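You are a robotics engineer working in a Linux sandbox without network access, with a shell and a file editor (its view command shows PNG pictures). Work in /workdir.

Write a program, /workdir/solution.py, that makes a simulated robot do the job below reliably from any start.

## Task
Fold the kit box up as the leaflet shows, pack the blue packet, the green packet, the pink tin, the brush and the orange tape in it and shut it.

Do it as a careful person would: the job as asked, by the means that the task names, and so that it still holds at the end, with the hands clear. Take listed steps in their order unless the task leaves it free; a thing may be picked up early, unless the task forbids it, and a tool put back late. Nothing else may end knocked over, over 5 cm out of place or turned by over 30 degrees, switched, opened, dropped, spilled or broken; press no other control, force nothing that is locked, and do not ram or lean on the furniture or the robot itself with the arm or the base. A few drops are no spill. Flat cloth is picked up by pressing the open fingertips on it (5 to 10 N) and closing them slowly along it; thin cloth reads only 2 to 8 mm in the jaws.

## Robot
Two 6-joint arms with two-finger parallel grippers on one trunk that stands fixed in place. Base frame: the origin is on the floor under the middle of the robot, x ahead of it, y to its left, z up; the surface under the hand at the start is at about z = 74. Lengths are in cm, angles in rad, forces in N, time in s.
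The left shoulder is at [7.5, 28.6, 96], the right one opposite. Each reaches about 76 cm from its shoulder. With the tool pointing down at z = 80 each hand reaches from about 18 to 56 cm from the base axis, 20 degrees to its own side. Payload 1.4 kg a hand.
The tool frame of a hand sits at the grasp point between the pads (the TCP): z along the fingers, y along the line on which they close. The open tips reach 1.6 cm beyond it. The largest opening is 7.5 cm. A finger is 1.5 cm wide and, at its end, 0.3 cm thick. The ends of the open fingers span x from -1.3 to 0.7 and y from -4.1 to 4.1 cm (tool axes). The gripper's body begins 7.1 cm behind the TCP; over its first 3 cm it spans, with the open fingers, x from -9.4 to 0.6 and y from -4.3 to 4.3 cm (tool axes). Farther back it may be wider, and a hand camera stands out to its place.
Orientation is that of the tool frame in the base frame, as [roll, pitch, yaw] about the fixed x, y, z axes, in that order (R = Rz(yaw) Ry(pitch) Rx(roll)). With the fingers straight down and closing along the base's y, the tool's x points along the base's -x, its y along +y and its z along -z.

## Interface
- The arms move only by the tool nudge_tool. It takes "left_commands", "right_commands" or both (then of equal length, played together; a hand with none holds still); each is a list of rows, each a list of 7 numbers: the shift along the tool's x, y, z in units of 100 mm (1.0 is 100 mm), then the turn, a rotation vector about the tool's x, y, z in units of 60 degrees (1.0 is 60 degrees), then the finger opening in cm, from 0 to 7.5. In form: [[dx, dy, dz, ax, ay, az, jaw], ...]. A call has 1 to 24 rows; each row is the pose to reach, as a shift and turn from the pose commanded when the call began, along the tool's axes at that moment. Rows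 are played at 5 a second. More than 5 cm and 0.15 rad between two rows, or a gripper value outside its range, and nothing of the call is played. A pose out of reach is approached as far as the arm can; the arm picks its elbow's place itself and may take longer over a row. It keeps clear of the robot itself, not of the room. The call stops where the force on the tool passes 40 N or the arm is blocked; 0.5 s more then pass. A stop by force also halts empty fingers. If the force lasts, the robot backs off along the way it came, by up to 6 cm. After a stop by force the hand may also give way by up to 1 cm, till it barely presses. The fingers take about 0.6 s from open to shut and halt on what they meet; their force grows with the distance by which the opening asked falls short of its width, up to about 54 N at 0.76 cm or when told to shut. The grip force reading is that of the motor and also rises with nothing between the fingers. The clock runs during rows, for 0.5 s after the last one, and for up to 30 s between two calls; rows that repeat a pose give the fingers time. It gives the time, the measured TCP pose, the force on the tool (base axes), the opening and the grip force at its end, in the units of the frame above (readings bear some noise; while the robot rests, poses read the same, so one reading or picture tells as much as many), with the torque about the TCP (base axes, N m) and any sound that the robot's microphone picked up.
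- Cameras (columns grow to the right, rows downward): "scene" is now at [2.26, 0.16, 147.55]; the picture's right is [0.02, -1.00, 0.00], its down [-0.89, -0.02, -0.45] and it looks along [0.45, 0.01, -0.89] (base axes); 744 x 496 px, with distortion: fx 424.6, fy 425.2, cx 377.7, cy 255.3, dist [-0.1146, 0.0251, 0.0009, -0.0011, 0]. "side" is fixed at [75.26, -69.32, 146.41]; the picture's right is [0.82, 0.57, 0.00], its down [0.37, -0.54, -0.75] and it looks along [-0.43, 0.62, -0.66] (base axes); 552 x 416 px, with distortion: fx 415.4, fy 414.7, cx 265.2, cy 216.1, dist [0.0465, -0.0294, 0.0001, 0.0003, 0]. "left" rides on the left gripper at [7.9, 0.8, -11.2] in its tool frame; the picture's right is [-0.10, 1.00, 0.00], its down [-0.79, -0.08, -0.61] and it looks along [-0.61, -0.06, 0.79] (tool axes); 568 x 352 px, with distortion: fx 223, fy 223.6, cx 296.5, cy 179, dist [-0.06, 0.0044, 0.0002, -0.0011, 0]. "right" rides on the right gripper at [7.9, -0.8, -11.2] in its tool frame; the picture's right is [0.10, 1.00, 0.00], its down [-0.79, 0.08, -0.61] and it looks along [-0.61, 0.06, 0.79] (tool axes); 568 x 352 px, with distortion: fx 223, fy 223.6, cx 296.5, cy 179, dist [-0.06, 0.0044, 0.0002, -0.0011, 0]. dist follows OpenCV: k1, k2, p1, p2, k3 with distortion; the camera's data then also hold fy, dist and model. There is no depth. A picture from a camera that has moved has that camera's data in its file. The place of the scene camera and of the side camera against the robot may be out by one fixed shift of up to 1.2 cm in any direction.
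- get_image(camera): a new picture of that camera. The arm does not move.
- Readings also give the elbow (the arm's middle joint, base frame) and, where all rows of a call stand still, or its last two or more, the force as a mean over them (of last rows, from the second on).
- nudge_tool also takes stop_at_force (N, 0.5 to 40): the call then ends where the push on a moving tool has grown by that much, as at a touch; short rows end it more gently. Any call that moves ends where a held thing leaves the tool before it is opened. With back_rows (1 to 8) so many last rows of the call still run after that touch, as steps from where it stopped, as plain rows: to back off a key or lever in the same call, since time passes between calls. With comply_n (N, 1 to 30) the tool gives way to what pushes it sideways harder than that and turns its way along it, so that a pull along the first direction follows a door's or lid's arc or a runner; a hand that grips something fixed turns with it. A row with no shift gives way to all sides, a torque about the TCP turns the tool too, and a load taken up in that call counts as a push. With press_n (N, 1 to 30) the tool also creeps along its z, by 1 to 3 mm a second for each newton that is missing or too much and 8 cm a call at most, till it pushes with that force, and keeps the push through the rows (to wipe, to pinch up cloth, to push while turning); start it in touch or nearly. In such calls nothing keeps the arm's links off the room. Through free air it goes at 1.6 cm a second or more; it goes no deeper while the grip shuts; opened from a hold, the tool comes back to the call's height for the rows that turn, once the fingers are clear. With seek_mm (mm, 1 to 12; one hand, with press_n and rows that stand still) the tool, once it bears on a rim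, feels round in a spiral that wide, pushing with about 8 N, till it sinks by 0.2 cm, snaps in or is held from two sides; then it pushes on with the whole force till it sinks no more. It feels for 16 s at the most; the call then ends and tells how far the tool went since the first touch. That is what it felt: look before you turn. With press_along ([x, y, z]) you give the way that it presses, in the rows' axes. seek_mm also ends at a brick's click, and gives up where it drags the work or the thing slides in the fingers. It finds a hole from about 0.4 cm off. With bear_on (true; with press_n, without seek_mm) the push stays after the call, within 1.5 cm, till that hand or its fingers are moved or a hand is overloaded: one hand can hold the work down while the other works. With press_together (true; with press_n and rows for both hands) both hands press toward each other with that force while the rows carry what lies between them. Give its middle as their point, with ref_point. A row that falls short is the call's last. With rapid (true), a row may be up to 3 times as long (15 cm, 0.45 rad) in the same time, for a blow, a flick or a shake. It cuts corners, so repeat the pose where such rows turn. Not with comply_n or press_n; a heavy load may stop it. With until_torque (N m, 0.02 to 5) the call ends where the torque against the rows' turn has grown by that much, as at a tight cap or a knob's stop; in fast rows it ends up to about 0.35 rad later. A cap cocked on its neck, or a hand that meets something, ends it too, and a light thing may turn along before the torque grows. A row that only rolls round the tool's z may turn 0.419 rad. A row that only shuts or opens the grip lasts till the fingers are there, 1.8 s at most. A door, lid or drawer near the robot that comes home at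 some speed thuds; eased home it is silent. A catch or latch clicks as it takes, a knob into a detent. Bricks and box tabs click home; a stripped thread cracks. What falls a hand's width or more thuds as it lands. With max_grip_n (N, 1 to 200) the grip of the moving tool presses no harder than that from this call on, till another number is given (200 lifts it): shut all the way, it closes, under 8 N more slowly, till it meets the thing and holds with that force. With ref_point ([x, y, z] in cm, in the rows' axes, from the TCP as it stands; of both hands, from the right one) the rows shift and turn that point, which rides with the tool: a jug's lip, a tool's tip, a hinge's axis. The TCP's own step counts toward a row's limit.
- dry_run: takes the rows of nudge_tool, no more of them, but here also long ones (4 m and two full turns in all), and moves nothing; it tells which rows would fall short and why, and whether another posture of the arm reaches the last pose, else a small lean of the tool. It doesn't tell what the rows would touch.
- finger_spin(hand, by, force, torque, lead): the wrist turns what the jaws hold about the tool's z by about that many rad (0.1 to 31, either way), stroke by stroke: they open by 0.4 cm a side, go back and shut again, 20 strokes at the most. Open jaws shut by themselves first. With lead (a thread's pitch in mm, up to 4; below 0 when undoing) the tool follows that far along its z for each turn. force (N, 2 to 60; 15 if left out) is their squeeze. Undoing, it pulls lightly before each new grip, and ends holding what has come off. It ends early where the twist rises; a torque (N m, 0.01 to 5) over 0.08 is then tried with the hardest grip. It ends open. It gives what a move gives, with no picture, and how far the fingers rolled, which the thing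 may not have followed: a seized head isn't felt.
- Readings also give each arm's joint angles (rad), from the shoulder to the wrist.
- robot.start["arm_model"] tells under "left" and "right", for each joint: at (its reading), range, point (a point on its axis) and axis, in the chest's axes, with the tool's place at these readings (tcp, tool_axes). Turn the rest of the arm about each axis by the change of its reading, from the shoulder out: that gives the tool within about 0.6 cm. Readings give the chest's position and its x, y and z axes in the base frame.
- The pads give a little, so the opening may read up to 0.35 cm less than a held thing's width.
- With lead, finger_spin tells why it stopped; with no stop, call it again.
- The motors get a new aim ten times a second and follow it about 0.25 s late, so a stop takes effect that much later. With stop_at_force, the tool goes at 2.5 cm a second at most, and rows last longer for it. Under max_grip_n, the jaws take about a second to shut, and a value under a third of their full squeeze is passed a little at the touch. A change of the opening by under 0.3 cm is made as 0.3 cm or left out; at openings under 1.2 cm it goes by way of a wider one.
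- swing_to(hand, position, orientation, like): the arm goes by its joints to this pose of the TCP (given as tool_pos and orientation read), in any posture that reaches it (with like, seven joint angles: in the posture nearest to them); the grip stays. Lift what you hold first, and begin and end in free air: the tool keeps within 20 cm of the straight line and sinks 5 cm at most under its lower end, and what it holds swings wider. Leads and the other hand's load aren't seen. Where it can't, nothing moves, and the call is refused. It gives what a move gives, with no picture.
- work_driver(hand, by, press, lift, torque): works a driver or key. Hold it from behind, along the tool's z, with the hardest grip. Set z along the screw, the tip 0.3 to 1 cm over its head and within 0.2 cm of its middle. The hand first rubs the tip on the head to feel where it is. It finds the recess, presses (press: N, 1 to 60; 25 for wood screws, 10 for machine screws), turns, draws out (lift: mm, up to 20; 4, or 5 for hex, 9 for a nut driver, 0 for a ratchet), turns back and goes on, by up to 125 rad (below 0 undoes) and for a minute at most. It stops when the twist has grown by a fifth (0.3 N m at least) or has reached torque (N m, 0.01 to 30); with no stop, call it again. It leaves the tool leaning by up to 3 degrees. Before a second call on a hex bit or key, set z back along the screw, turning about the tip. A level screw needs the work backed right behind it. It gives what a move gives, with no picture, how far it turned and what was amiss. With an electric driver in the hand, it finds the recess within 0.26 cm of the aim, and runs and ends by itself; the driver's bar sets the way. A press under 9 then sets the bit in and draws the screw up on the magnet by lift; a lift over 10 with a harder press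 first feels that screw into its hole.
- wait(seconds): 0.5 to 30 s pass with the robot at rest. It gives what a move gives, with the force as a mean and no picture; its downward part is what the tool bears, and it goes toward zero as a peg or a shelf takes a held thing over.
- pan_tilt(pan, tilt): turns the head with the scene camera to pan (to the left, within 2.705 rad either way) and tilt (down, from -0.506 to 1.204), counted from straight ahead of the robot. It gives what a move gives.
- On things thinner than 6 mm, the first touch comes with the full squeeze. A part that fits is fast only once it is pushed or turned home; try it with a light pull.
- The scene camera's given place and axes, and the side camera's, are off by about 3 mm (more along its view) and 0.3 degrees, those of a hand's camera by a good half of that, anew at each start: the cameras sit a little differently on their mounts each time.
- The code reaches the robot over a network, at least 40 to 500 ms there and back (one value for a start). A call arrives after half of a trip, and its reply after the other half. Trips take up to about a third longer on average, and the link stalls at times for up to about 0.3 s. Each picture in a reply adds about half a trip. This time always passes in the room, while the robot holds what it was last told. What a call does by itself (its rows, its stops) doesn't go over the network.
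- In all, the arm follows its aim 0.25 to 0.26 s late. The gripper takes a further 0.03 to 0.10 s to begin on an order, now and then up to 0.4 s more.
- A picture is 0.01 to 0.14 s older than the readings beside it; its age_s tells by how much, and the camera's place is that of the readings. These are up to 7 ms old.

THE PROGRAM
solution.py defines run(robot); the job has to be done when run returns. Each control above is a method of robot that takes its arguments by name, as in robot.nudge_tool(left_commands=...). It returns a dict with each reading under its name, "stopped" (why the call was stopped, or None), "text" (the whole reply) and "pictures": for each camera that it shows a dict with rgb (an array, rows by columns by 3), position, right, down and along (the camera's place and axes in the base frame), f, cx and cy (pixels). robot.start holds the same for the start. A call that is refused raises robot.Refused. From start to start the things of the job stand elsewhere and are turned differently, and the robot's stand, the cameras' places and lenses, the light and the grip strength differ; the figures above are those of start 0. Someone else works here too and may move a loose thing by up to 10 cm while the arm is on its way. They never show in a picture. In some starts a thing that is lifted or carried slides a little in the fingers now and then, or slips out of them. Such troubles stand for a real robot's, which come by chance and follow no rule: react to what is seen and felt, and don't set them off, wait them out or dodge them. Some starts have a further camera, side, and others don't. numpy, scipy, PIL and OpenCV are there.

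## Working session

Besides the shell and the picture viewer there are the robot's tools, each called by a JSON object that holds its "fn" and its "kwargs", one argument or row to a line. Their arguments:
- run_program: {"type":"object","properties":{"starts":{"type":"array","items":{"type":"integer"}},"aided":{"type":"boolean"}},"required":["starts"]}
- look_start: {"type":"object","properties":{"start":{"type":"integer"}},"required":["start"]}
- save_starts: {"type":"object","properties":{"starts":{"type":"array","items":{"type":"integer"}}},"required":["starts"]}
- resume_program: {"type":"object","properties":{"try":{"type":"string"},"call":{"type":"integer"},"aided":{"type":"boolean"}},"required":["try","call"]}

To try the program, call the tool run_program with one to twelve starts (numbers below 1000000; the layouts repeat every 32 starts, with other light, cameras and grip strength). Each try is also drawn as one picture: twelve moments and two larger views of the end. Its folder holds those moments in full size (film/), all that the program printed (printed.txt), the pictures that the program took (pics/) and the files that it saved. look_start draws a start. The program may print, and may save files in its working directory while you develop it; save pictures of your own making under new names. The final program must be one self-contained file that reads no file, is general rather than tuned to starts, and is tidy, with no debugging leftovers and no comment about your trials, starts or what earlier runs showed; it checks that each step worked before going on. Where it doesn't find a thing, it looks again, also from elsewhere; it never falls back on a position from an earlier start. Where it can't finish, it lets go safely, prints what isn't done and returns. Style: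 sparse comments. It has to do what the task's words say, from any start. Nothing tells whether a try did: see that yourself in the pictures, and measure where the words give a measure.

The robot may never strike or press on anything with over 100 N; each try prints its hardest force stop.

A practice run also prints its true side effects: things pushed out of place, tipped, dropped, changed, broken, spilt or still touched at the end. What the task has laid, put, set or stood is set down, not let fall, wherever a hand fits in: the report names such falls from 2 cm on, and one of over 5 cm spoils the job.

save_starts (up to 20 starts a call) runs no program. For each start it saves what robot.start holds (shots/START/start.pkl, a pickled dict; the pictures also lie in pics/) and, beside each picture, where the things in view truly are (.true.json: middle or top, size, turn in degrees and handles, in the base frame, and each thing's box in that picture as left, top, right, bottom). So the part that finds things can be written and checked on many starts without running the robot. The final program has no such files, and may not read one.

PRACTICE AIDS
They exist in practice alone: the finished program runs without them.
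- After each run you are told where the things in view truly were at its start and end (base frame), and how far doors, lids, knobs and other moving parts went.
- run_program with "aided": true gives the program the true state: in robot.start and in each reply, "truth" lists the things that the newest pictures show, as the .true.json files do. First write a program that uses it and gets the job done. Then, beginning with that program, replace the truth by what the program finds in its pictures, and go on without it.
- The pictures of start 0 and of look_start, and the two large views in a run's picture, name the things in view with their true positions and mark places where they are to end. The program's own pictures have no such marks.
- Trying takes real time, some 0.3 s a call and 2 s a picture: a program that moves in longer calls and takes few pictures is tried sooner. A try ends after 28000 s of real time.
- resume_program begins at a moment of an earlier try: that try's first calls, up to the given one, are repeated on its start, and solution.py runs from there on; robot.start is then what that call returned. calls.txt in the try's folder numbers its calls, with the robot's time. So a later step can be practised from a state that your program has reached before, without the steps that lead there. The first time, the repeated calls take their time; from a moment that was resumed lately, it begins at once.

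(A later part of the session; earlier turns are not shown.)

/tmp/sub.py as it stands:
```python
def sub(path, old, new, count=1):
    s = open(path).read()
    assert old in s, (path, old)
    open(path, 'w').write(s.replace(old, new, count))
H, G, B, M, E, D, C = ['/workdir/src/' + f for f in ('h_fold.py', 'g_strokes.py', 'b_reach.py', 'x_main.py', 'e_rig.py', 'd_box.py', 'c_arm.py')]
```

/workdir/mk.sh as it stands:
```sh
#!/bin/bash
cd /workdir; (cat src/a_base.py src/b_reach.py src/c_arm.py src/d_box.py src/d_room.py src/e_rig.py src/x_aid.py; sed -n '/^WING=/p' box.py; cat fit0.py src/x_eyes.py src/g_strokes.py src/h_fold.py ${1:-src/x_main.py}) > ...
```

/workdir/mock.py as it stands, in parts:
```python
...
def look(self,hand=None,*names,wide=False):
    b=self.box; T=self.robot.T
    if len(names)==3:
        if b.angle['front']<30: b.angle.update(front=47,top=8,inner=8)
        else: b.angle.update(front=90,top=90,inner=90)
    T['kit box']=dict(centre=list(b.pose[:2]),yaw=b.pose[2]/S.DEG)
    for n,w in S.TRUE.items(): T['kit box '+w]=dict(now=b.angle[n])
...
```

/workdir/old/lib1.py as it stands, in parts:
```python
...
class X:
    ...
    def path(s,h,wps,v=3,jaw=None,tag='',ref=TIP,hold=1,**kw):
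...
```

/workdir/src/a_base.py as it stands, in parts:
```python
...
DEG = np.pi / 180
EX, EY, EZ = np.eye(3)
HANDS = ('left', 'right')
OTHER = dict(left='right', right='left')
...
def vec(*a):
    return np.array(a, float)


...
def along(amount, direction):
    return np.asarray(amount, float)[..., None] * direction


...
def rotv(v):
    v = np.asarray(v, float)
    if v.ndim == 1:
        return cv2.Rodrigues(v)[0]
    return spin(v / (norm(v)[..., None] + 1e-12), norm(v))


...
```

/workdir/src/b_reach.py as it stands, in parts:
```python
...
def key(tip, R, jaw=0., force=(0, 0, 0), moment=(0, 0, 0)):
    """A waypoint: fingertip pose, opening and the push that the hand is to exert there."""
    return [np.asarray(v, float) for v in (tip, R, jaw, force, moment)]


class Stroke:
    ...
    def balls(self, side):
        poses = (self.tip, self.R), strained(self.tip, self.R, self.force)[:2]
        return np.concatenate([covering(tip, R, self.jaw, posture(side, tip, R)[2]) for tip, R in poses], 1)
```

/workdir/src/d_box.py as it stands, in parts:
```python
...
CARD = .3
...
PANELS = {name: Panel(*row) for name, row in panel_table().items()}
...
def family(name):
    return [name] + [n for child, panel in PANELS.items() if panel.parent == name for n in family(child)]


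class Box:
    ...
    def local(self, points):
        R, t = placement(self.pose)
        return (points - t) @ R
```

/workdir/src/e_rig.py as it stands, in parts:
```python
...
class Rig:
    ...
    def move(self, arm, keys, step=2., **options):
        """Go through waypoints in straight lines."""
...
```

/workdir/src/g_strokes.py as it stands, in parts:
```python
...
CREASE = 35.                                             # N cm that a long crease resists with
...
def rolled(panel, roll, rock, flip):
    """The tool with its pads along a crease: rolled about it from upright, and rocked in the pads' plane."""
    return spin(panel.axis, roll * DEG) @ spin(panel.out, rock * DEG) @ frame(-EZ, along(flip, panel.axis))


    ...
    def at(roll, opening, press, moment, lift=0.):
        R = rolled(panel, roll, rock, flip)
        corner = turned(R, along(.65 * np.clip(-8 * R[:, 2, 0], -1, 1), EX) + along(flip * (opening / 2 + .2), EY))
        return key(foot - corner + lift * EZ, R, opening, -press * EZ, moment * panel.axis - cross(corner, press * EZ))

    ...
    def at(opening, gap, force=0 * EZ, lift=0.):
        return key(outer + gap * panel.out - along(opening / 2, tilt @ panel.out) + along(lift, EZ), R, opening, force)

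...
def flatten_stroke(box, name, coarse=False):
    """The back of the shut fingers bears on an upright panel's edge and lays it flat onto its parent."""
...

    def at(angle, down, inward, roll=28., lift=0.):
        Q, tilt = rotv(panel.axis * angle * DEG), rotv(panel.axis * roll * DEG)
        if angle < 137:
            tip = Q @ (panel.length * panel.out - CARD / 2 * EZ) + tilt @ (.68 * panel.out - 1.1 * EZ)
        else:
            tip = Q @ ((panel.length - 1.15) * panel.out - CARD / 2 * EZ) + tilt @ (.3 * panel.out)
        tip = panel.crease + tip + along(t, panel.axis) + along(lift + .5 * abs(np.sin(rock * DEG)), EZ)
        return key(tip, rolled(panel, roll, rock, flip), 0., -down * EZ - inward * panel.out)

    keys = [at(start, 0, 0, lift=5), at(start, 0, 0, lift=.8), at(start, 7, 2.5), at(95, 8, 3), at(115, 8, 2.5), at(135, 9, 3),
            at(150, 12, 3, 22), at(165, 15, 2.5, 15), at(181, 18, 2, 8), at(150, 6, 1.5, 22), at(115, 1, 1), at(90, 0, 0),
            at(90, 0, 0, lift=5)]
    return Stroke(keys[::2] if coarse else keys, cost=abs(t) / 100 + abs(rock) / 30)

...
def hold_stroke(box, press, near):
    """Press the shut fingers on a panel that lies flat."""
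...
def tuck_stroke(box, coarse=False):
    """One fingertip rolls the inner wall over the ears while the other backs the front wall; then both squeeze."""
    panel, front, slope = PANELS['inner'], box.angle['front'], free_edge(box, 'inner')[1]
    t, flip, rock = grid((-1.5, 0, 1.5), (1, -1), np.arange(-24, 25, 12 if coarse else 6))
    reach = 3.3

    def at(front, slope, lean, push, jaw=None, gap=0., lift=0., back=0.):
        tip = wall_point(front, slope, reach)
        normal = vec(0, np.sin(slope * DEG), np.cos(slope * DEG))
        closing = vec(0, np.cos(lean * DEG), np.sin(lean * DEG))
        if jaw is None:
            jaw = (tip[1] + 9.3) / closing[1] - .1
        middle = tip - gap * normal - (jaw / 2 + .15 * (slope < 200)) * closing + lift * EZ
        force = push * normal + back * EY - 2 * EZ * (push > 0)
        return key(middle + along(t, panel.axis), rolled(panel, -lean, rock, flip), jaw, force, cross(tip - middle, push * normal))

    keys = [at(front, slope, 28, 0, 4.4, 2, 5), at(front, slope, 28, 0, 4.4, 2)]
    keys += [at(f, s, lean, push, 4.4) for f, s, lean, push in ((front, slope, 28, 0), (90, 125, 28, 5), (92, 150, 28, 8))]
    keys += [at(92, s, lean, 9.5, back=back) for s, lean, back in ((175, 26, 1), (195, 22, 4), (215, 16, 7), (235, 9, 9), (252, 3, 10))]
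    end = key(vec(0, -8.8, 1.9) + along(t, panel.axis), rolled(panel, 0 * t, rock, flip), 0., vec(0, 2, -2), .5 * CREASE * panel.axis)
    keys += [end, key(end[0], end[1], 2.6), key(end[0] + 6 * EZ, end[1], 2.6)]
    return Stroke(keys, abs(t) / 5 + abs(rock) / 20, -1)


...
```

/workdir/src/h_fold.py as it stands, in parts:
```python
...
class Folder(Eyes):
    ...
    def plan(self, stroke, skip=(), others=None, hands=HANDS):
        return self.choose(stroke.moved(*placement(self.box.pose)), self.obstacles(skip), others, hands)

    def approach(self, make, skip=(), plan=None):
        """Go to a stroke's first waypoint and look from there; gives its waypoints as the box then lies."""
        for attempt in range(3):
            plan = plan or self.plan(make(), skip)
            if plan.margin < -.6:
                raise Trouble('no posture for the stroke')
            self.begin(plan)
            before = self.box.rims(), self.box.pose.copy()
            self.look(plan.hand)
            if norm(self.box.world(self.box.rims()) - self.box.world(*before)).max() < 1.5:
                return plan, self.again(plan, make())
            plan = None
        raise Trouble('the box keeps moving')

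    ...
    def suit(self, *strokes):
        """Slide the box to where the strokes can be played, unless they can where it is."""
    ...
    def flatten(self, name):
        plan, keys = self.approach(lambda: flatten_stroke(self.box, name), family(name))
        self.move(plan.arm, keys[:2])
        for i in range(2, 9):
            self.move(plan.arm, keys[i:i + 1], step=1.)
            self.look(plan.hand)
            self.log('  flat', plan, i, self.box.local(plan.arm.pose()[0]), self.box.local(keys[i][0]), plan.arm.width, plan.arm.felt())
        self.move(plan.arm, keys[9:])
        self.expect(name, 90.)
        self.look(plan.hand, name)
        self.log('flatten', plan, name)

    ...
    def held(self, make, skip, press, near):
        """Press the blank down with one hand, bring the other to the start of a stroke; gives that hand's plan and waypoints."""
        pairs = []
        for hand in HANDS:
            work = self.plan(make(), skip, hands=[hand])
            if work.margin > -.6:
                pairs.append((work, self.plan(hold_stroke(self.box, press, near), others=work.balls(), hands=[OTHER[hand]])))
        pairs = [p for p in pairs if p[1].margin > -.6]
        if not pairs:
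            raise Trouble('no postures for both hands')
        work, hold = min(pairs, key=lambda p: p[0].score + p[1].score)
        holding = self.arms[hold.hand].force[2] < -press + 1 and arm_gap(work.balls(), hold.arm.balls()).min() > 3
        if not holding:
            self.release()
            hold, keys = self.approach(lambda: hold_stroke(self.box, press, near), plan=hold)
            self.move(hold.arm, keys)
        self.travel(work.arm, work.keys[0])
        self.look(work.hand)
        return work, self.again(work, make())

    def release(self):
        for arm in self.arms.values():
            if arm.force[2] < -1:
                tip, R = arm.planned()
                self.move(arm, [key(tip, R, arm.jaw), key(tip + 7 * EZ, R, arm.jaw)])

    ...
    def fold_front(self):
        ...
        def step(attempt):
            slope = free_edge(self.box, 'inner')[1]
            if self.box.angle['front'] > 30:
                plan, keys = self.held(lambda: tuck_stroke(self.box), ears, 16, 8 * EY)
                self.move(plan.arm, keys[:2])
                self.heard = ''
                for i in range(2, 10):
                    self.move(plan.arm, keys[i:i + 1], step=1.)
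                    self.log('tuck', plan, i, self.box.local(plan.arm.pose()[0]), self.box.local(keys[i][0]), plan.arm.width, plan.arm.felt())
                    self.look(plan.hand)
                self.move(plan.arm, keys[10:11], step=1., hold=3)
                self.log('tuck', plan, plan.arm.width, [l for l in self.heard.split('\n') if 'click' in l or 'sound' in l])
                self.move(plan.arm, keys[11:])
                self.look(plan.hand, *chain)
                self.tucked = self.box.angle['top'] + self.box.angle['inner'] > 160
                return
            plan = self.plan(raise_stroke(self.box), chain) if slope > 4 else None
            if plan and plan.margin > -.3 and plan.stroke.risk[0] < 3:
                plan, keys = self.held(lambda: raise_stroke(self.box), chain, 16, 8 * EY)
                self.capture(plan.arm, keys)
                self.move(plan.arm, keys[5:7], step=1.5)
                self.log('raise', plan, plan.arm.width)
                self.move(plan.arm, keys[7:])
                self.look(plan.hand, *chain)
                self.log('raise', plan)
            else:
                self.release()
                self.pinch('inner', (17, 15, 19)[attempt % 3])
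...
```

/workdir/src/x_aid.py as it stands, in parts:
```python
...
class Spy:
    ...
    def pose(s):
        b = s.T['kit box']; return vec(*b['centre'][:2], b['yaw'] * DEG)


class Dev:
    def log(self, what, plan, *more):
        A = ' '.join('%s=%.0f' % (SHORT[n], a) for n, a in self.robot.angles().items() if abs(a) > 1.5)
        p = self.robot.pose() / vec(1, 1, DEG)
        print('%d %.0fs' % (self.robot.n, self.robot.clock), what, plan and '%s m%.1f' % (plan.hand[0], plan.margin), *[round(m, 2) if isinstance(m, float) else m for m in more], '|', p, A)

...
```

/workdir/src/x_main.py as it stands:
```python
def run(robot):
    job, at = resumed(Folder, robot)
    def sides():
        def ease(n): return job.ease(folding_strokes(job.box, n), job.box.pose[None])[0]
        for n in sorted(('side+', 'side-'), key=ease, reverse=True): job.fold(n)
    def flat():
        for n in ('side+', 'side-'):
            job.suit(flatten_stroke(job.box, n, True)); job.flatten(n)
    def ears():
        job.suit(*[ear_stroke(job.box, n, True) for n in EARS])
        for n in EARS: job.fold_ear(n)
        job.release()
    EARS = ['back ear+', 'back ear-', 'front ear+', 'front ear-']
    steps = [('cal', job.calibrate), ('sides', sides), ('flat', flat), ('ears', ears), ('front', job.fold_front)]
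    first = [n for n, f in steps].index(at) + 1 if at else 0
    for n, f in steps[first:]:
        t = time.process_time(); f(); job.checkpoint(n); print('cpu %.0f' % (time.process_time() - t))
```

View /workdir/v/a.png

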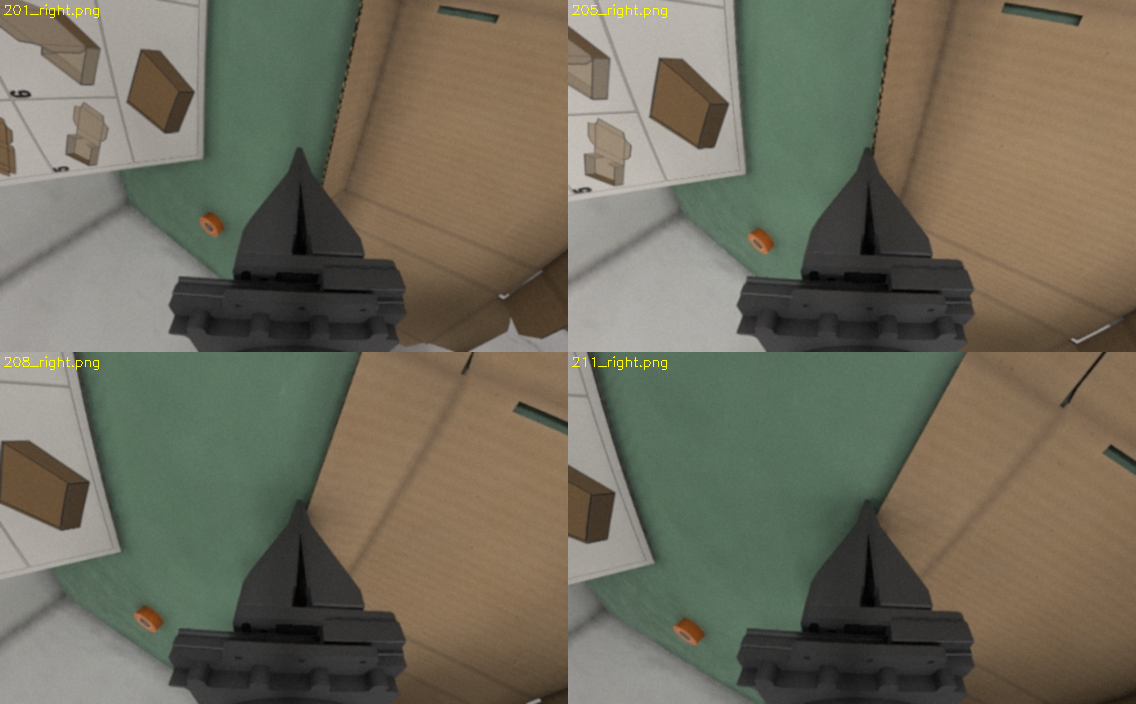

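```bash
cd /workdir; python3 - <<'EOF'
from sys import path; path.append('/tmp')
from sub import *
sub(G, """    def at(angle, down, inward, roll=28., lift=0.):
        Q, tilt = rotv(panel.axis * angle * DEG), rotv(panel.axis * roll * DEG)
        if angle < 137:
            tip = Q @ (panel.length * panel.out - CARD / 2 * EZ) + tilt @ (.68 * panel.out - 1.1 * EZ)
        else:
            tip = Q @ ((panel.length - 1.15) * panel.out - CARD / 2 * EZ) + tilt @ (.3 * panel.out)
        tip = panel.crease + tip + along(t, panel.axis) + along(lift + .5 * abs(np.sin(rock * DEG)), EZ)
        return key(tip, rolled(panel, roll, rock, flip), 0., -down * EZ - inward * panel.out)

    keys = [at(start, 0, 0, lift=5), at(start, 0, 0, lift=.8), at(start, 7, 2.5), at(95, 8, 3), at(115, 8, 2.5), at(135, 9, 3),
            at(150, 12, 3, 22), at(165, 15, 2.5, 15), at(181, 18, 2, 8), at(150, 6, 1.5, 22), at(115, 1, 1), at(90, 0, 0),
            at(90, 0, 0, lift=5)]
""", """    def at(angle, down, inward, gap=0., lift=0.):
        Q = rotv(panel.axis * angle * DEG)
        if angle < 110:
            tip = Q @ (panel.length * panel.out - CARD / 2 * EZ) + .7 * panel.out - 1.1 * EZ
        else:
            tip = Q @ ((panel.length - 1.15) * panel.out - CARD / 2 * EZ) + .3 * panel.out
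        tip = panel.crease + tip + along(t, panel.axis) + along(lift + .5 * abs(np.sin(rock * DEG)), EZ) + gap * panel.out
        return key(tip, rolled(panel, 0, rock, flip), 0., -down * EZ - inward * panel.out)

    keys = [at(start, 0, 0, 1, 5), at(start, 0, 0, 1), at(start, 1, 2), at(95, 3, 4), at(115, 5, 4.5), at(135, 9, 4.5),
            at(150, 12, 3.5), at(165, 15, 2.5), at(181, 18, 2), at(150, 5, 1.5), at(115, 1, 1), at(88, 0, 0), at(88, 0, 0, .5, 5)]
""")
sub(H, "plan, keys = self.approach(lambda: flatten_stroke(self.box, name), family(name))", "plan, keys = self.held(lambda: flatten_stroke(self.box, name), family(name), 16, PANELS[name].crease * EY)\n        self.log('  hold', plan, self.box.local(self.arms[OTHER[plan.hand]].pose()[0]))")
sub(M, "job.suit(flatten_stroke(job.box, n, True)); job.flatten(n)", "job.suit(flatten_stroke(job.box, n, True)); job.flatten(n)\n        job.release()")
EOF
./mk.sh; for s in 27; do echo == $s; timeout 280 python3 mock.py $s 2>&1 | cut -c1-150 | sed -n '/checkpoint sides/,/checkpoint flat/p'; done
```

```text
== 27
checkpoint sides call 65
cpu 4
68 154s   hold r m1.2 [-7.8 10.1 -3.3] | [36.3 -2.6 13. ] s+=79 s-=79
70 157s   flat r m1.2 2 [10.6 -7.   4. ] [12. -7.  4.] 0.22 [-0.5 -0.5  2.3] | [36.3 -2.6 13. ] s+=79 s-=79
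71 158s   flat r m1.2 3 [ 7.2 -7.2  3.1] [10.6 -7.   4.1] 0.22 [-0.6 -0.5  2.4] | [36.3 -2.6 13. ] s+=79 s-=79
72 159s   flat r m1.2 4 [ 4.7 -7.6  2.1] [ 8.9 -7.   3.7] 0.22 [-0.6 -0.4  2.4] | [36.3 -2.6 13. ] s+=79 s-=79
73 161s   flat r m1.2 5 [ 2.5 -8.2  0.2] [ 7.8 -7.   3. ] 0.22 [-0.4 -0.2  2. ] | [36.3 -2.6 13. ] s+=79 s-=79
74 162s   flat r m1.2 6 [ 1.9 -8.7 -1.3] [ 7.1 -7.   2.2] 0.22 [-0.3 -0.1  1.6] | [36.3 -2.6 13. ] s+=79 s-=79
75 163s   flat r m1.2 7 [ 0.8 -9.2 -3.7] [ 6.7 -7.   1.3] 0.22 [ 0.  -0.1  3. ] | [36.3 -2.6 13. ] s+=79 s-=79
76 164s   flat r m1.2 8 [ 0.2 -9.7 -5.4] [ 6.5 -7.   0.2] 0.22 [-0.  -0.1  2.9] | [36.3 -2.6 13. ] s+=79 s-=79
77 168s flatten r m1.2 side+ | [36.3 -2.6 13. ] s+=90 s-=79
84 190s   hold r m2.2 [-1.2 15.9 -3.3] | [36.3 -2.6 13. ] s+=90 s-=79
86 193s   flat r m2.2 2 [-10.8  -6.7   3.9] [-12.  -7.   4.] 0.22 [0.  0.5 1. ] | [36.3 -2.6 13. ] s+=90 s-=79
87 194s   flat r m2.2 3 [-8.  -6.5  4. ] [-10.6  -7.    4.1] 0.22 [-0.3  0.7  1.2] | [36.3 -2.6 13. ] s+=90 s-=79
88 196s   flat r m2.2 4 [-6.3 -6.4  3.4] [-8.9 -7.   3.7] 0.22 [-0.3  0.6  1.4] | [36.3 -2.6 13. ] s+=90 s-=79
89 197s   flat r m2.2 5 [-4.3 -5.5  2. ] [-7.8 -7.   3. ] 0.22 [-1.9 -0.9  3.9] | [36.3 -2.6 13. ] s+=90 s-=79
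90 198s   flat r m2.2 6 [-4.9 -5.6  0.5] [-7.1 -7.   2.2] 0.22 [-1.5 -0.9  3.6] | [36.3 -2.6 13. ] s+=90 s-=79
91 200s   flat r m2.2 7 [-5.9 -5.9 -1.1] [-6.7 -7.   1.3] 0.22 [-1.2 -0.8  3.2] | [36.3 -2.6 13. ] s+=90 s-=79
92 201s   flat r m2.2 8 [-6.7 -6.  -2.6] [-6.5 -7.   0.2] 0.22 [-1.1 -0.8  3.2] | [36.3 -2.6 13. ] s+=90 s-=79
93 204s flatten r m2.2 side- | [36.3 -2.6 13. ] s+=90 s-=90
checkpoint flat call 95
```

{"fn": "resume_program", "kwargs": {
  "try": "034_start27",
  "call": 164,
  "aided": true
}}

```text
start 27: the program crashed; ended at 657 s after 268 calls; force stops 0; side effects: wj kit lid is still touched; picture: runs/037_start27/film.png
truly, at the start (base frame, cm): kit box middle [44.3, -5.6, 74.1], turned 5.0 degrees; blue packet middle [36.0, -42.2, 74.9], turned -77.0 degrees; kit box inside top [44.3, -5.4, 74.3], turned 5.0 degrees; green packet middle [52.5, -47.4, 74.9], turned 61.0 degrees; pink tin middle [57.8, -34.0, 74.8], turned 19.0 degrees; brush middle [42.0, 37.0, 74.9], turned -46.0 degrees; orange tape middle [62.8, 32.6, 74.9], turned -150.0 degrees; kit box lid flap middle [41.6, 28.0, 74.1], turned to 0.0 degrees (shut 90.0, open 0.0); kit box left lid wing middle [30.8, 16.7, 74.1], turned to 0.0 degrees (shut 90.0, open 0.0); kit box lid middle [42.5, 17.3, 74.1], turned to 0.0 degrees (shut 90.0, open 0.0); kit box left front ear middle [32.6, -18.3, 74.1], turned to -0.0 degrees (shut 90.0, open 0.0); kit box inner wall middle [45.7, -23.0, 74.1], turned to -0.0 degrees (shut 90.0, open 0.0); kit box right lid wing middle [54.1, 18.6, 74.1], turned to 0.0 degrees (shut 90.0, open 0.0); kit box wall top middle [45.4, -20.1, 74.1], turned to -0.0 degrees (shut 90.0, open 0.0); kit box left back ear middle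 [30.7, 5.1, 74.1], turned to 0.0 degrees (shut 90.0, open 0.0)
truly, at the end (base frame, cm): kit box middle [38.0, -3.6, 74.2], turned -2.0 degrees; blue packet middle [36.0, -42.2, 74.9], turned -77.0 degrees; kit box inside top [38.0, -3.4, 74.3], turned -2.0 degrees; green packet middle [52.5, -47.4, 74.9], turned 61.0 degrees; pink tin middle [57.8, -34.0, 74.8], turned 19.0 degrees; brush middle [42.0, 38.2, 74.9], turned -40.0 degrees; orange tape middle [62.8, 32.6, 74.9], turned -150.0 degrees; kit box inner wall middle [37.7, -13.3, 80.1], turned to 66.3 degrees (shut 90.0, open 0.0); kit box wall top middle [37.7, -15.6, 78.7], turned to 33.0 degrees (shut 90.0, open 0.0); kit box lid middle [38.6, 19.3, 74.1], turned to 0.2 degrees (shut 90.0, open 0.0); kit box front wall middle [37.7, -14.2, 76.3], turned to 56.2 degrees (shut 90.0, open 0.0); kit box left lid wing middle [26.9, 20.0, 74.1], turned to 0.1 degrees (shut 90.0, open 0.0); kit box back wall middle [38.3, 8.2, 74.1], turned to -0.2 degrees (shut 90.0, open 0.0); kit box left back ear middle [30.1, 5.8, 77.4], turned to 83.5 degrees (shut 90.0, open 0.0); kit box left front ear middle [29.7, -12.5, 77.4], turned to 83.7 degrees (shut 90.0, open 0.0); kit box right front ear middle [45.1, -12.8, 76.8], turned to 86.0 degrees (shut 90.0, open 0.0)
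truly, parts that move: kit box lid flap turns from 90 (shut) to 0 (open) degrees: 0 at the start, 0 to 0 on the way, 0 at the end; kit box left lid wing turns from 90 (shut) to 0 (open) degrees: 0 at the start, 0 to 0.1 on the way, 0.1 at the end; kit box lid turns from 90 (shut) to 0 (open) degrees: 0 at the start, -0.3 to 2.6 on the way, 0.2 at the end; kit box left front ear turns from 90 (shut) to 0 (open) degrees: -0 at the start, -1.7 to 160.7 on the way, 83.7 at the end; kit box inner wall turns from 90 (shut) to 0 (open) degrees: -0 at the start, -0 to 126.1 on the way, 66.3 at the end; kit box right lid wing turns from 90 (shut) to 0 (open) degrees: 0 at the start, 0 to 0.5 on the way, 0.4 at the end; kit box wall top turns from 90 (shut) to 0 (open) degrees: -0 at the start, -0 to 63.1 on the way, 33 at the end; kit box left back ear turns from 90 (shut) to 0 (open) degrees: 0 at the start, -0.3 to 161.6 on the way, 83.5 at the end
s+=84 fe+=130 be+=76 s-=74 fe-=128 be-=84
394 630s tuck r m4.9 9 [-0.3 -7.   5.5] [-0.  -8.2  2.1] 2.12 [  1.6   1.3 -23.3] | [38.  -3.6 -2. ] fro=98 top=55 inn=16 s+=84 fe+=131 be+=76 s-=74 fe-=129 be-=84
397 632s tuck r m4.9 0.0 [] | [38.  -3.6 -2. ] fro=97 top=56 inn=16 s+=84 fe+=131 be+=76 s-=74 fe-=130 be-=84
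405 640s tuck r m4.9 2 [ -0.2 -14.4   7. ] [  0.  -14.3   7.2] 4.39 [-0.1  0.3 -0.2] | [38.  -3.6 -2. ] fro=56 top=30 inn=6 s+=84 fe+=79 be+=76 s-=74 fe-=84 be-=84
408 643s tuck r m4.9 3 [-0.2 -9.   6.8] [-0.  -9.2  7.6] 4.39 [-0.1  0.9  0.2] | [38.  -3.6 -2. ] fro=89 top=34 inn=7 s+=84 fe+=94 be+=76 s-=74 fe-=95 be-=84
411 644s tuck r m4.9 4 [-0.2 -7.7  5.6] [-0.  -7.9  6.5] 4.39 [ 0.1  0.5 -4.5] | [38.  -3.6 -2. ] fro=93 top=49 inn=13 s+=84 fe+=106 be+=76 s-=74 fe-=109 be-=84
414 646s tuck r m4.9 5 [-0.3 -7.4  5. ] [ 0.  -7.3  5.1] 4.43 [  0.4   0.8 -11.5] | [38.  -3.6 -2. ] fro=93 top=56 inn=18 s+=84 fe+=110 be+=76 s-=74 fe-=113 be-=84
417 647s tuck r m4.9 6 [-0.3 -7.4  4.8] [-0.  -7.3  4. ] 4.43 [  0.8   2.7 -16.6] | [38.  -3.6 -2. ] fro=93 top=60 inn=20 s+=84 fe+=111 be+=76 s-=74 fe-=114 be-=84
420 649s tuck r m4.9 7 [-0.3 -7.1  4.8] [ 0.  -7.4  3.2] 3.74 [  1.2   3.  -19.1] | [38.  -3.6 -2. ] fro=92 top=63 inn=23 s+=84 fe+=112 be+=76 s-=74 fe-=115 be-=84
423 652s tuck r m4.9 8 [-0.3 -7.1  4.8] [-0.  -7.7  2.5] 3.31 [  1.3   2.2 -20.2] | [38.  -3.6 -2. ] fro=92 top=59 inn=35 s+=84 fe+=111 be+=76 s-=74 fe-=114 be-=84
426 653s tuck r m4.9 9 [-0.3 -7.4  4.7] [-0.  -8.2  2.1] 2.81 [  1.4   1.  -18.6] | [38.  -3.6 -2. ] fro=91 top=32 inn=72 s+=84 fe+=108 be+=76 s-=74 fe-=110 be-=84
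429 655s tuck r m4.9 0.9 [] | [38.  -3.6 -2. ] fro=90 top=35 inn=126 s+=84 fe+=90 be+=76 s-=74 fe-=90 be-=84
Traceback (most recent call last):
  File "solution.py", line 1247, in run
    t = time.process_time(); f(); job.checkpoint(n); print('cpu %.0f' % (time.process_time() - t))
                             ~^^
  File "solution.py", line 1226, in fold_front
    self.persist('rolling the front wall over', lambda: self.tucked, step, 4)
    ~~~~~~~~~~~~^^^^^^^^^^^^^^^^^^^^^^^^^^^^^^^^^^^^^^^^^^^^^^^^^^^^^^^^^^^^^
  File "solution.py", line 1139, in persist
    raise Trouble(what + ' is not done')
<run_path>.Trouble: rolling the front wall over is not done
```

```bash
cd /workdir; head -62 runs/037_start27/printed.txt | cut -c1-170
```

```text
resumed /workdir/ck/034_start27_sides.pkl
171 309s   hold r m1.6 [-5.6  6.3  0.6] | [36.3 -4.3 13. ] s+=75 be+=-2 s-=74
175 312s   flat r m1.6 2 [11.1 -6.2  3.2] [12.5 -6.8  3.9] 0.0 [-0.7 -2.   3.4] | [36.2 -4.3 12. ] s+=87 be+=-2 s-=74
178 314s   flat r m1.6 3 [ 9.1 -6.   3.1] [11.  -6.5  4.1] 0.0 [-2.1 -2.4  1.4] | [36.1 -4.5 11. ] s+=113 be+=-2 s-=74
181 315s   flat r m1.6 4 [ 7.9 -6.   2.5] [ 9.7 -6.3  3.7] 0.0 [-3.  -2.2 -2.5] | [35.9 -4.6 10. ] s+=135 be+=-2 s-=74
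184 317s   flat r m1.6 5 [ 7.8 -6.   2.3] [ 8.6 -6.4  3. ] 0.0 [-3.7 -2.6 -5.6] | [35.9 -4.6 10. ] s+=138 fe+=-6 be+=-2 s-=74
187 318s   flat r m1.6 6 [ 7.5 -5.9  2.1] [ 8.  -6.4  2.2] 0.0 [ -2.7  -2.1 -10. ] | [35.9 -4.6 10. ] s+=142 fe+=-16 be+=-2 s-=74
190 320s   flat r m1.6 7 [ 7.3 -5.9  1.9] [ 7.5 -6.4  1.3] 0.0 [ -1.5  -1.1 -17.1] | [35.9 -4.6 10. ] s+=146 fe+=-27 be+=-2 s-=74
193 321s   flat r m1.6 8 [ 7.  -5.9  1.4] [ 7.4 -6.4  0.2] 0.0 [ -0.3  -0.6 -22.5] | [35.9 -4.6 10. ] s+=157 fe+=-60 be+=-2 s-=74
196 324s flatten r m1.6 side+ | [35.9 -4.6 10. ] s+=88 fe+=-28 be+=-2 s-=74
210 353s   hold r m1.2 [-4.4 48.3 23. ] | [35.9 -4.7 10. ] s+=88 fe+=-28 be+=-31 s-=74
214 356s   flat r m1.2 2 [-11.9  -7.2   3.9] [-12.5  -7.1   3.9] 0.0 [ 0.6  0.9 -0.5] | [36.  -4.6 10. ] s+=88 fe+=-28 be+=-31 s-=74
217 358s   flat r m1.2 3 [-11.8  -6.9   4.2] [-13.7  -7.    4.1] 0.0 [ 1.2  0.9 -2.1] | [38.3 -3.3 14. ] s+=87 fe+=-28 be+=-31 s-=75
220 359s   flat r m1.2 4 [-11.8  -6.6   3.6] [-13.8  -6.6   3.7] 0.0 [ 0.9  1.1 -1.3] | [39.6 -2.8 17. ] s+=87 fe+=-28 be+=-31 s-=78
223 361s   flat r m1.2 5 [-11.7  -6.2   2.3] [-14.8  -6.7   3. ] 0.0 [-1.   0.5  0.5] | [41.3 -1.8 19. ] s+=87 fe+=-28 be+=-31 s-=80
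226 362s   flat r m1.2 6 [-12.7  -5.9   1. ] [-14.8  -6.6   2.2] 0.0 [-0.7  0.1  0.4] | [41.7 -1.6 20. ] s+=87 fe+=-28 be+=-31 s-=76
229 364s   flat r m1.2 7 [-13.4  -5.8  -0.1] [-14.4  -6.6   1.3] 0.0 [ 0.3 -0.3 -2.9] | [41.8 -1.6 20. ] s+=87 fe+=-28 be+=-31 s-=75
232 365s   flat r m1.2 8 [-13.4  -5.8  -0.1] [-14.3  -6.7   0.2] 0.0 [  2.3  -0.3 -13.6] | [41.8 -1.6 20. ] s+=87 fe+=-28 be+=-31 s-=75
235 369s flatten r m1.2 side- | [41.8 -1.6 20. ] s+=87 fe+=-28 be+=-31 s-=75
checkpoint flat call 236
cpu 3
244 379s slide r m4.8 [41.8 -1.6  0.3] [37.8 -4.6 -0.1] | [38.  -4.6 -2. ] s+=87 fe+=-28 be+=-31 s-=75
252 388s slide r m4.7 [38.  -4.6 -0. ] [38.  -1.6 -0. ] | [38.  -1.7 -3. ] s+=87 fe+=-28 be+=-31 s-=75
268 422s ear l m1.2 back ear+ [162.] 0.29 | [37.1 -2.   2. ] s+=82 fe+=-28 be+=77 s-=74
278 437s slide l m3.7 [37.1 -2.   0. ] [39.1 -2.  -0.1] | [38.8 -1.4 -5. ] s+=82 fe+=-28 be+=77 s-=75
294 471s ear l m1.5 back ear- [162.] 0.22 | [38.8 -1.3 -5. ] s+=82 fe+=-28 be+=76 s-=75 be-=84
311 507s ear r m2.4 front ear+ [162.] 0.25 | [38.5 -1.  -8. ] s+=84 fe+=79 be+=76 s-=75 be-=84
321 523s slide r m5.0 [38.5 -1.  -0.1] [38.5 -4.   0. ] | [38.1 -4.4 -2. ] s+=84 fe+=79 be+=76 s-=75 be-=84
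337 557s ear r m1.3 front ear- [162.] 0.22 | [38.1 -4.4 -2. ] s+=84 fe+=79 be+=76 s-=75 fe-=84 be-=84
checkpoint ears call 339
cpu 6
352 584s pinch r m1.9 inner 5.98 4.75 | [37.9 -3.6 -2. ] top=6 inn=3 s+=84 fe+=72 be+=76 s-=75 fe-=83 be-=84
365 609s raise r m1.0 0.18 | [38.  -3.6 -2. ] fro=89 top=24 inn=13 s+=84 fe+=72 be+=76 s-=74 fe-=93 be-=84
368 612s raise r m1.0 | [38.  -3.6 -2. ] fro=42 top=12 inn=6 s+=84 fe+=79 be+=76 s-=74 fe-=84 be-=84
373 618s tuck r m4.9 2 [ -0.2 -17.1   5.7] [  0.  -17.2   5.8] 4.39 [ 0.1 -0.6  1.2] | [38.  -3.6 -2. ] fro=44 top=12 inn=6 s+=84 fe+=79 be+=76 s-=74 fe-=84 be-=84
376 621s tuck r m4.9 3 [-0.2 -9.5  6.6] [-0.  -9.2  7.6] 4.36 [-0.2  1.9  0.4] | [38.  -3.6 -2. ] fro=93 top=19 inn=9 s+=84 fe+=104 be+=76 s-=74 fe-=99 be-=84
379 623s tuck r m4.9 4 [-0.2 -8.3  5.6] [-0.  -7.9  6.5] 4.39 [ 0.1  2.2 -5.5] | [38.  -3.6 -2. ] fro=96 top=36 inn=16 s+=84 fe+=130 be+=76 s-=74 fe-=114 be-=84
382 624s tuck r m4.9 5 [-0.3 -7.9  5.1] [ 0.  -7.3  5.1] 4.39 [  0.5   2.1 -12.6] | [38.  -3.6 -2. ] fro=98 top=47 inn=16 s+=84 fe+=137 be+=76 s-=74 fe-=123 be-=84
385 626s tuck r m4.9 6 [-0.3 -7.9  5.1] [-0.  -7.3  4. ] 4.39 [  0.7   4.6 -19.9] | [38.  -3.6 -2. ] fro=98 top=50 inn=16 s+=84 fe+=135 be+=76 s-=74 fe-=125 be-=84
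388 627s tuck r m4.9 7 [-0.3 -7.6  5.2] [ 0.  -7.4  3.2] 3.85 [  1.1   4.8 -22.7] | [38.  -3.6 -2. ] fro=98 top=52 inn=16 s+=84 fe+=133 be+=76 s-=74 fe-=127 be-=84
391 629s tuck r m4.9 8 [-0.3 -7.3  5.3] [-0.  -7.7  2.5] 2.92 [  1.4   3.1 -23.3] | [38.  -3.6 -2. ] fro=98 top=54 inn=16 s+=84 fe+=130 be+=76 s-=74 fe-=128 be-=84
394 630s tuck r m4.9 9 [-0.3 -7.   5.5] [-0.  -8.2  2.1] 2.12 [  1.6   1.3 -23.3] | [38.  -3.6 -2. ] fro=98 top=55 inn=16 s+=84 fe+=131 be+=76 s-=74 fe-=129 be-=84
397 632s tuck r m4.9 0.0 [] | [38.  -3.6 -2. ] fro=97 top=56 inn=16 s+=84 fe+=131 be+=76 s-=74 fe-=130 be-=84
405 640s tuck r m4.9 2 [ -0.2 -14.4   7. ] [  0.  -14.3   7.2] 4.39 [-0.1  0.3 -0.2] | [38.  -3.6 -2. ] fro=56 top=30 inn=6 s+=84 fe+=79 be+=76 s-=74 fe-=84 be-=84
408 643s tuck r m4.9 3 [-0.2 -9.   6.8] [-0.  -9.2  7.6] 4.39 [-0.1  0.9  0.2] | [38.  -3.6 -2. ] fro=89 top=34 inn=7 s+=84 fe+=94 be+=76 s-=74 fe-=95 be-=84
411 644s tuck r m4.9 4 [-0.2 -7.7  5.6] [-0.  -7.9  6.5] 4.39 [ 0.1  0.5 -4.5] | [38.  -3.6 -2. ] fro=93 top=49 inn=13 s+=84 fe+=106 be+=76 s-=74 fe-=109 be-=84
414 646s tuck r m4.9 5 [-0.3 -7.4  5. ] [ 0.  -7.3  5.1] 4.43 [  0.4   0.8 -11.5] | [38.  -3.6 -2. ] fro=93 top=56 inn=18 s+=84 fe+=110 be+=76 s-=74 fe-=113 be-=84
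417 647s tuck r m4.9 6 [-0.3 -7.4  4.8] [-0.  -7.3  4. ] 4.43 [  0.8   2.7 -16.6] | [38.  -3.6 -2. ] fro=93 top=60 inn=20 s+=84 fe+=111 be+=76 s-=74 fe-=114 be-=84
420 649s tuck r m4.9 7 [-0.3 -7.1  4.8] [ 0.  -7.4  3.2] 3.74 [  1.2   3.  -19.1] | [38.  -3.6 -2. ] fro=92 top=63 inn=23 s+=84 fe+=112 be+=76 s-=74 fe-=115 be-=84
423 652s tuck r m4.9 8 [-0.3 -7.1  4.8] [-0.  -7.7  2.5] 3.31 [  1.3   2.2 -20.2] | [38.  -3.6 -2. ] fro=92 top=59 inn=35 s+=84 fe+=111 be+=76 s-=74 fe-=114 be-=84
426 653s tuck r m4.9 9 [-0.3 -7.4  4.7] [-0.  -8.2  2.1] 2.81 [  1.4   1.  -18.6] | [38.  -3.6 -2. ] fro=91 top=32 inn=72 s+=84 fe+=108 be+=76 s-=74 fe-=110 be-=84
429 655s tuck r m4.9 0.9 [] | [38.  -3.6 -2. ] fro=90 top=35 inn=126 s+=84 fe+=90 be+=76 s-=74 fe-=90 be-=84
Traceback (most recent call last):
  File "solution.py", line 1247, in run
    t = time.process_time(); f(); job.checkpoint(n); print('cpu %.0f' % (time.process_time() - t))
                             ~^^
  File "solution.py", line 1226, in fold_front
    self.persist('rolling the front wall over', lambda: self.tucked, step, 4)
```

```bash
cd /workdir; python3 - <<'EOF'
from sys import path; path.append('/tmp')
from sub import *
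sub(G, "    reach = 3.3\n", "    reach = 4.\n")
sub(G, """    keys = [at(front, slope, 28, 0, 4.4, 2, 5), at(front, slope, 28, 0, 4.4, 2)]
    keys += [at(f, s, lean, push, 4.4) for f, s, lean, push in ((front, slope, 28, 0), (90, 125, 28, 5), (92, 150, 28, 8))]
    keys += [at(92, s, lean, 9.5, back=back) for s, lean, back in ((175, 26, 1), (195, 22, 4), (215, 16, 7), (235, 9, 9), (252, 3, 10))]
    end = key(vec(0, -8.8, 1.9) + along(t, panel.axis), rolled(panel, 0 * t, rock, flip), 0., vec(0, 2, -2), .5 * CREASE * panel.axis)
""", """    keys = [at(front, slope, 28, 0, 5., 2, 5), at(front, slope, 28, 0, 5., 2)]
    keys += [at(f, s, lean, push, 5.) for f, s, lean, push in ((front, slope, 28, 0), (84, 120, 26, 3), (88, 150, 22, 7))]
    keys += [at(90, s, lean, push, back=back) for s, lean, push, back in
             ((175, 18, 14, 0), (195, 16, 16, 5), (215, 12, 14, 8), (235, 7, 12, 10), (252, 3, 11, 11))]
    end = key(vec(0, -8.8, 1.5) + along(t, panel.axis), rolled(panel, 0 * t, rock, flip), 0., vec(0, 1, -2), CREASE * panel.axis)
""")
sub(H, "self.move(plan.arm, keys[10:11], step=1., hold=3)", "self.move(plan.arm, keys[10:11], step=1., hold=6, max_grip_n=22)\n                self.look(plan.hand)")
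sub(H, "def approach(self, make, skip=(), plan=None):", "def approach(self, make, skip=(), plan=None, others=None, hands=HANDS):")
sub(H, "plan = plan or self.plan(make(), skip)", "plan = plan or self.plan(make(), skip, others, hands)")
sub(H, "self.approach(lambda: hold_stroke(self.box, press, near), plan=hold)", "self.approach(lambda: hold_stroke(self.box, press, near), (), hold, work.balls(), [hold.hand])")
sub(H, "lambda: self.tucked, step, 4)", "lambda: self.tucked, step, 4)")
sub(M, "('flat', flat), ", "")
EOF
./mk.sh; for s in 27; do echo == $s; timeout 280 python3 mock.py $s 2>&1 | cut -c1-120 | sed -n '/checkpoint ears/,$p'; done
```

```text
== 27
checkpoint ears call 111
cpu 3
119 299s pinch r m2.1 inner 0.22 0.22 | [38.3 -2.6 -3. ] inn=10 s+=79 fe+=84 be+=84 s-=79 fe-=84 be-=84
128 322s raise r m2.2 0.22 | [38.3 -2.6 -3. ] inn=10 s+=79 fe+=84 be+=84 s-=79 fe-=84 be-=84
129 325s raise r m2.2 | [38.3 -2.6 -3. ] fro=47 top=8 inn=8 s+=79 fe+=84 be+=84 s-=79 fe-=84 be-=84
132 330s tuck r m3.7 2 [  0.6 -17.    7.5] [  0.  -17.3   6.7] 5.0 [ 0.  -0.3 -1.1] | [38.3 -2.6 -3. ] fro=47 top=8 inn=
133 332s tuck r m3.7 3 [ 0.3 -9.5  7.4] [  0.  -10.    8.2] 5.0 [-0.5 -1.   2.1] | [38.3 -2.6 -3. ] fro=47 top=8 inn=8 s
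134 334s tuck r m3.7 4 [ 0.1 -7.9  4.8] [ 0.  -8.1  6.9] 5.0 [-0.9 -1.3  2.8] | [38.3 -2.6 -3. ] fro=47 top=8 inn=8 s+=7
135 335s tuck r m3.7 5 [ -1.3 -10.2   1.1] [-0.  -7.1  5.4] 4.73 [-0.4 -0.6  1.4] | [38.3 -2.6 -3. ] fro=47 top=8 inn=8 
136 337s tuck r m3.7 6 [ -1.3 -10.5  -0.5] [ 0.  -7.1  4. ] 4.69 [-0.8 -0.8  2.1] | [38.3 -2.6 -3. ] fro=47 top=8 inn=8 
137 338s tuck r m3.7 7 [ -1.6 -10.1  -0.5] [-0.  -7.2  2.9] 4.13 [ 0.4 -0.   0.1] | [38.3 -2.6 -3. ] fro=47 top=8 inn=8 
138 339s tuck r m3.7 8 [-1.  -9.1 -0.3] [ 0.  -7.6  2. ] 3.16 [0.4 0.1 0.3] | [38.3 -2.6 -3. ] fro=47 top=8 inn=8 s+=79 
139 341s tuck r m3.7 9 [-0.6 -8.6 -0.1] [ 0.  -8.1  1.5] 2.12 [0.4 0.3 0.4] | [38.3 -2.6 -3. ] fro=47 top=8 inn=8 s+=79 
140 343s tuck r m3.7 0.22 [] | [38.3 -2.6 -3. ] fro=47 top=8 inn=8 s+=79 fe+=84 be+=84 s-=79 fe-=84 be-=84
checkpoint front call 143
cpu 1
calls 143 time 347
```

{"fn": "resume_program", "kwargs": {
  "try": "034_start27",
  "call": 248,
  "aided": true
}}

```text
start 27: the program crashed; ended at 560 s after 97 calls; force stops 0; side effects: wj kit inner is still touched; wj kit lid is still touched; picture: runs/038_start27/film.png
truly, at the start (base frame, cm): kit box middle [44.3, -5.6, 74.1], turned 5.0 degrees; blue packet middle [36.0, -42.2, 74.9], turned -77.0 degrees; kit box inside top [44.3, -5.4, 74.3], turned 5.0 degrees; green packet middle [52.5, -47.4, 74.9], turned 61.0 degrees; pink tin middle [57.8, -34.0, 74.8], turned 19.0 degrees; brush middle [42.0, 37.0, 74.9], turned -46.0 degrees; orange tape middle [62.8, 32.6, 74.9], turned -150.0 degrees; kit box lid flap middle [41.6, 28.0, 74.1], turned to 0.0 degrees (shut 90.0, open 0.0); kit box left lid wing middle [30.8, 16.7, 74.1], turned to 0.0 degrees (shut 90.0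, open 0.0); kit box lid middle [42.5, 17.3, 74.1], turned to 0.0 degrees (shut 90.0, open 0.0); kit box left front ear middle [32.6, -18.3, 74.1], turned to -0.0 degrees (shut 90.0, open 0.0); kit box inner wall middle [45.7, -23.0, 74.1], turned to -0.0 degrees (shut 90.0, open 0.0); kit box right lid wing middle [54.1, 18.6, 74.1], turned to 0.0 degrees (shut 90.0, open 0.0); kit box wall top middle [45.4, -20.1, 74.1], turned to -0.0 degrees (shut 90.0, open 0.0); kit box left back ear middle [30.7, 5.1, 74.1], turned to 0.0 degrees (shut 90.0, open 0.0)
truly, at the end (base frame, cm): kit box middle [37.2, -0.4, 74.2], turned 3.0 degrees; blue packet middle [36.0, -42.2, 74.9], turned -77.0 degrees; kit box inside top [37.2, -0.2, 74.3], turned 3.0 degrees; green packet middle [52.5, -47.4, 74.9], turned 61.0 degrees; pink tin middle [57.8, -34.0, 74.8], turned 19.0 degrees; brush middle [43.6, 38.3, 74.9], turned -24.0 degrees; orange tape middle [62.8, 32.6, 74.9], turned -150.0 degrees; kit box inner wall middle [37.8, -9.3, 80.6], turned to 57.3 degrees (shut 90.0, open 0.0); kit box wall top middle [37.9, -11.6, 79.2], turned to 30.6 degrees (shut 90.0, open 0.0); kit box lid middle [35.9, 22.5, 74.1], turned to 0.2 degrees (shut 90.0, open 0.0); kit box back wall middle [36.5, 11.3, 74.2], turned to -0.2 degrees (shut 90.0, open 0.0); kit box front wall middle [37.8, -10.6, 76.5], turned to 66.0 degrees (shut 90.0, open 0.0); kit box left front ear middle [29.8, -10.0, 77.4], turned to 83.8 degrees (shut 90.0, open 0.0); kit box right front ear middle [45.7, -9.1, 77.3], turned to 82.7 degrees (shut 90.0, open 0.0); kit box left back ear middle [28.7, 8.3, 77.3], turned to 83.4 degrees (shut 90.0, open 0.0); kit box right back ear middle [44.7, 9.3, 77.3],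 turned to 81.7 degrees (shut 90.0, open 0.0)
truly, parts that move: kit box lid flap turns from 90 (shut) to 0 (open) degrees: 0 at the start, 0 to 0 on the way, 0 at the end; kit box left lid wing turns from 90 (shut) to 0 (open) degrees: 0 at the start, 0 to 0 on the way, 0 at the end; kit box lid turns from 90 (shut) to 0 (open) degrees: 0 at the start, -0.1 to 1.7 on the way, 0.2 at the end; kit box left front ear turns from 90 (shut) to 0 (open) degrees: -0 at the start, -2.1 to 160.3 on the way, 83.8 at the end; kit box inner wall turns from 90 (shut) to 0 (open) degrees: -0 at the start, -0 to 96.1 on the way, 57.3 at the end; kit box right lid wing turns from 90 (shut) to 0 (open) degrees: 0 at the start, 0 to 0.5 on the way, 0.4 at the end; kit box wall top turns from 90 (shut) to 0 (open) degrees: -0 at the start, -0 to 54.9 on the way, 30.6 at the end; kit box left back ear turns from 90 (shut) to 0 (open) degrees: 0 at the start, -0.7 to 161.2 on the way, 83.4 at the end
+=75 fe+=129 be+=82 s-=74 fe-=128 be-=83
303 532s tuck r m3.7 9 [-0.2 -6.6  5.4] [-0.  -8.1  1.5] 2.12 [  1.6   1.1 -25.9] | [37.2 -0.4  3. ] fro=98 top=53 inn=20 s+=75 fe+=133 be+=82 s-=74 fe-=131 be-=83
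308 534s tuck r m3.7 0.0 [] | [37.2 -0.4  3. ] fro=97 top=55 inn=21 s+=75 fe+=132 be+=82 s-=74 fe-=132 be-=83
316 543s tuck r m3.7 2 [ -0.3 -14.4   7.5] [  0.  -14.3   7.8] 5.0 [-0.1  0.2  0. ] | [37.2 -0.4  3. ] fro=56 top=29 inn=11 s+=75 fe+=82 be+=82 s-=74 fe-=84 be-=83
319 545s tuck r m3.7 3 [-0.3 -9.8  7.5] [ -0.  -10.    8.2] 5.0 [-0.1 -0.   1.3] | [37.2 -0.4  3. ] fro=81 top=32 inn=11 s+=75 fe+=87 be+=82 s-=74 fe-=87 be-=83
322 547s tuck r m3.7 4 [-0.3 -7.3  6.1] [-0.  -8.1  6.9] 5.0 [ 0.1 -1.1 -1.9] | [37.2 -0.4  3. ] fro=94 top=44 inn=18 s+=75 fe+=107 be+=82 s-=74 fe-=107 be-=83
325 548s tuck r m3.7 5 [-0.3 -6.9  5.2] [ 0.  -7.1  5.4] 4.75 [  0.4  -0.6 -14.7] | [37.2 -0.4  3. ] fro=94 top=47 inn=33 s+=75 fe+=110 be+=82 s-=74 fe-=111 be-=83
328 550s tuck r m3.7 6 [-0.3 -6.9  4.8] [-0.  -7.1  4. ] 4.75 [  0.4   0.9 -21.4] | [37.2 -0.4  3. ] fro=93 top=41 inn=48 s+=75 fe+=110 be+=82 s-=74 fe-=110 be-=83
331 552s tuck r m3.7 7 [-0.3 -6.7  4.7] [ 0.  -7.2  2.9] 4.1 [  0.8   1.2 -23.8] | [37.2 -0.4  3. ] fro=92 top=43 inn=49 s+=75 fe+=109 be+=82 s-=74 fe-=110 be-=83
334 553s tuck r m3.7 8 [-0.3 -6.8  4.6] [-0.  -7.6  2. ] 3.85 [  1.    1.4 -23.4] | [37.2 -0.4  3. ] fro=92 top=34 inn=64 s+=75 fe+=108 be+=82 s-=74 fe-=108 be-=83
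337 555s tuck r m3.7 9 [-0.3 -6.9  4.5] [-0.  -8.1  1.5] 3.71 [  1.3   0.7 -22.4] | [37.2 -0.4  3. ] fro=92 top=30 inn=72 s+=75 fe+=106 be+=82 s-=74 fe-=107 be-=83
342 558s tuck r m3.7 2.84 [] | [37.2 -0.4  3. ] fro=89 top=55 inn=96 s+=75 fe+=90 be+=82 s-=74 fe-=90 be-=83
Traceback (most recent call last):
  File "solution.py", line 1249, in run
    t = time.process_time(); f(); job.checkpoint(n); print('cpu %.0f' % (time.process_time() - t))
                             ~^^
  File "solution.py", line 1228, in fold_front
    self.persist('rolling the front wall over', lambda: self.tucked, step, 4)
    ~~~~~~~~~~~~^^^^^^^^^^^^^^^^^^^^^^^^^^^^^^^^^^^^^^^^^^^^^^^^^^^^^^^^^^^^^
  File "solution.py", line 1140, in persist
    raise Trouble(what + ' is not done')
<run_path>.Trouble: rolling the front wall over is not done
```

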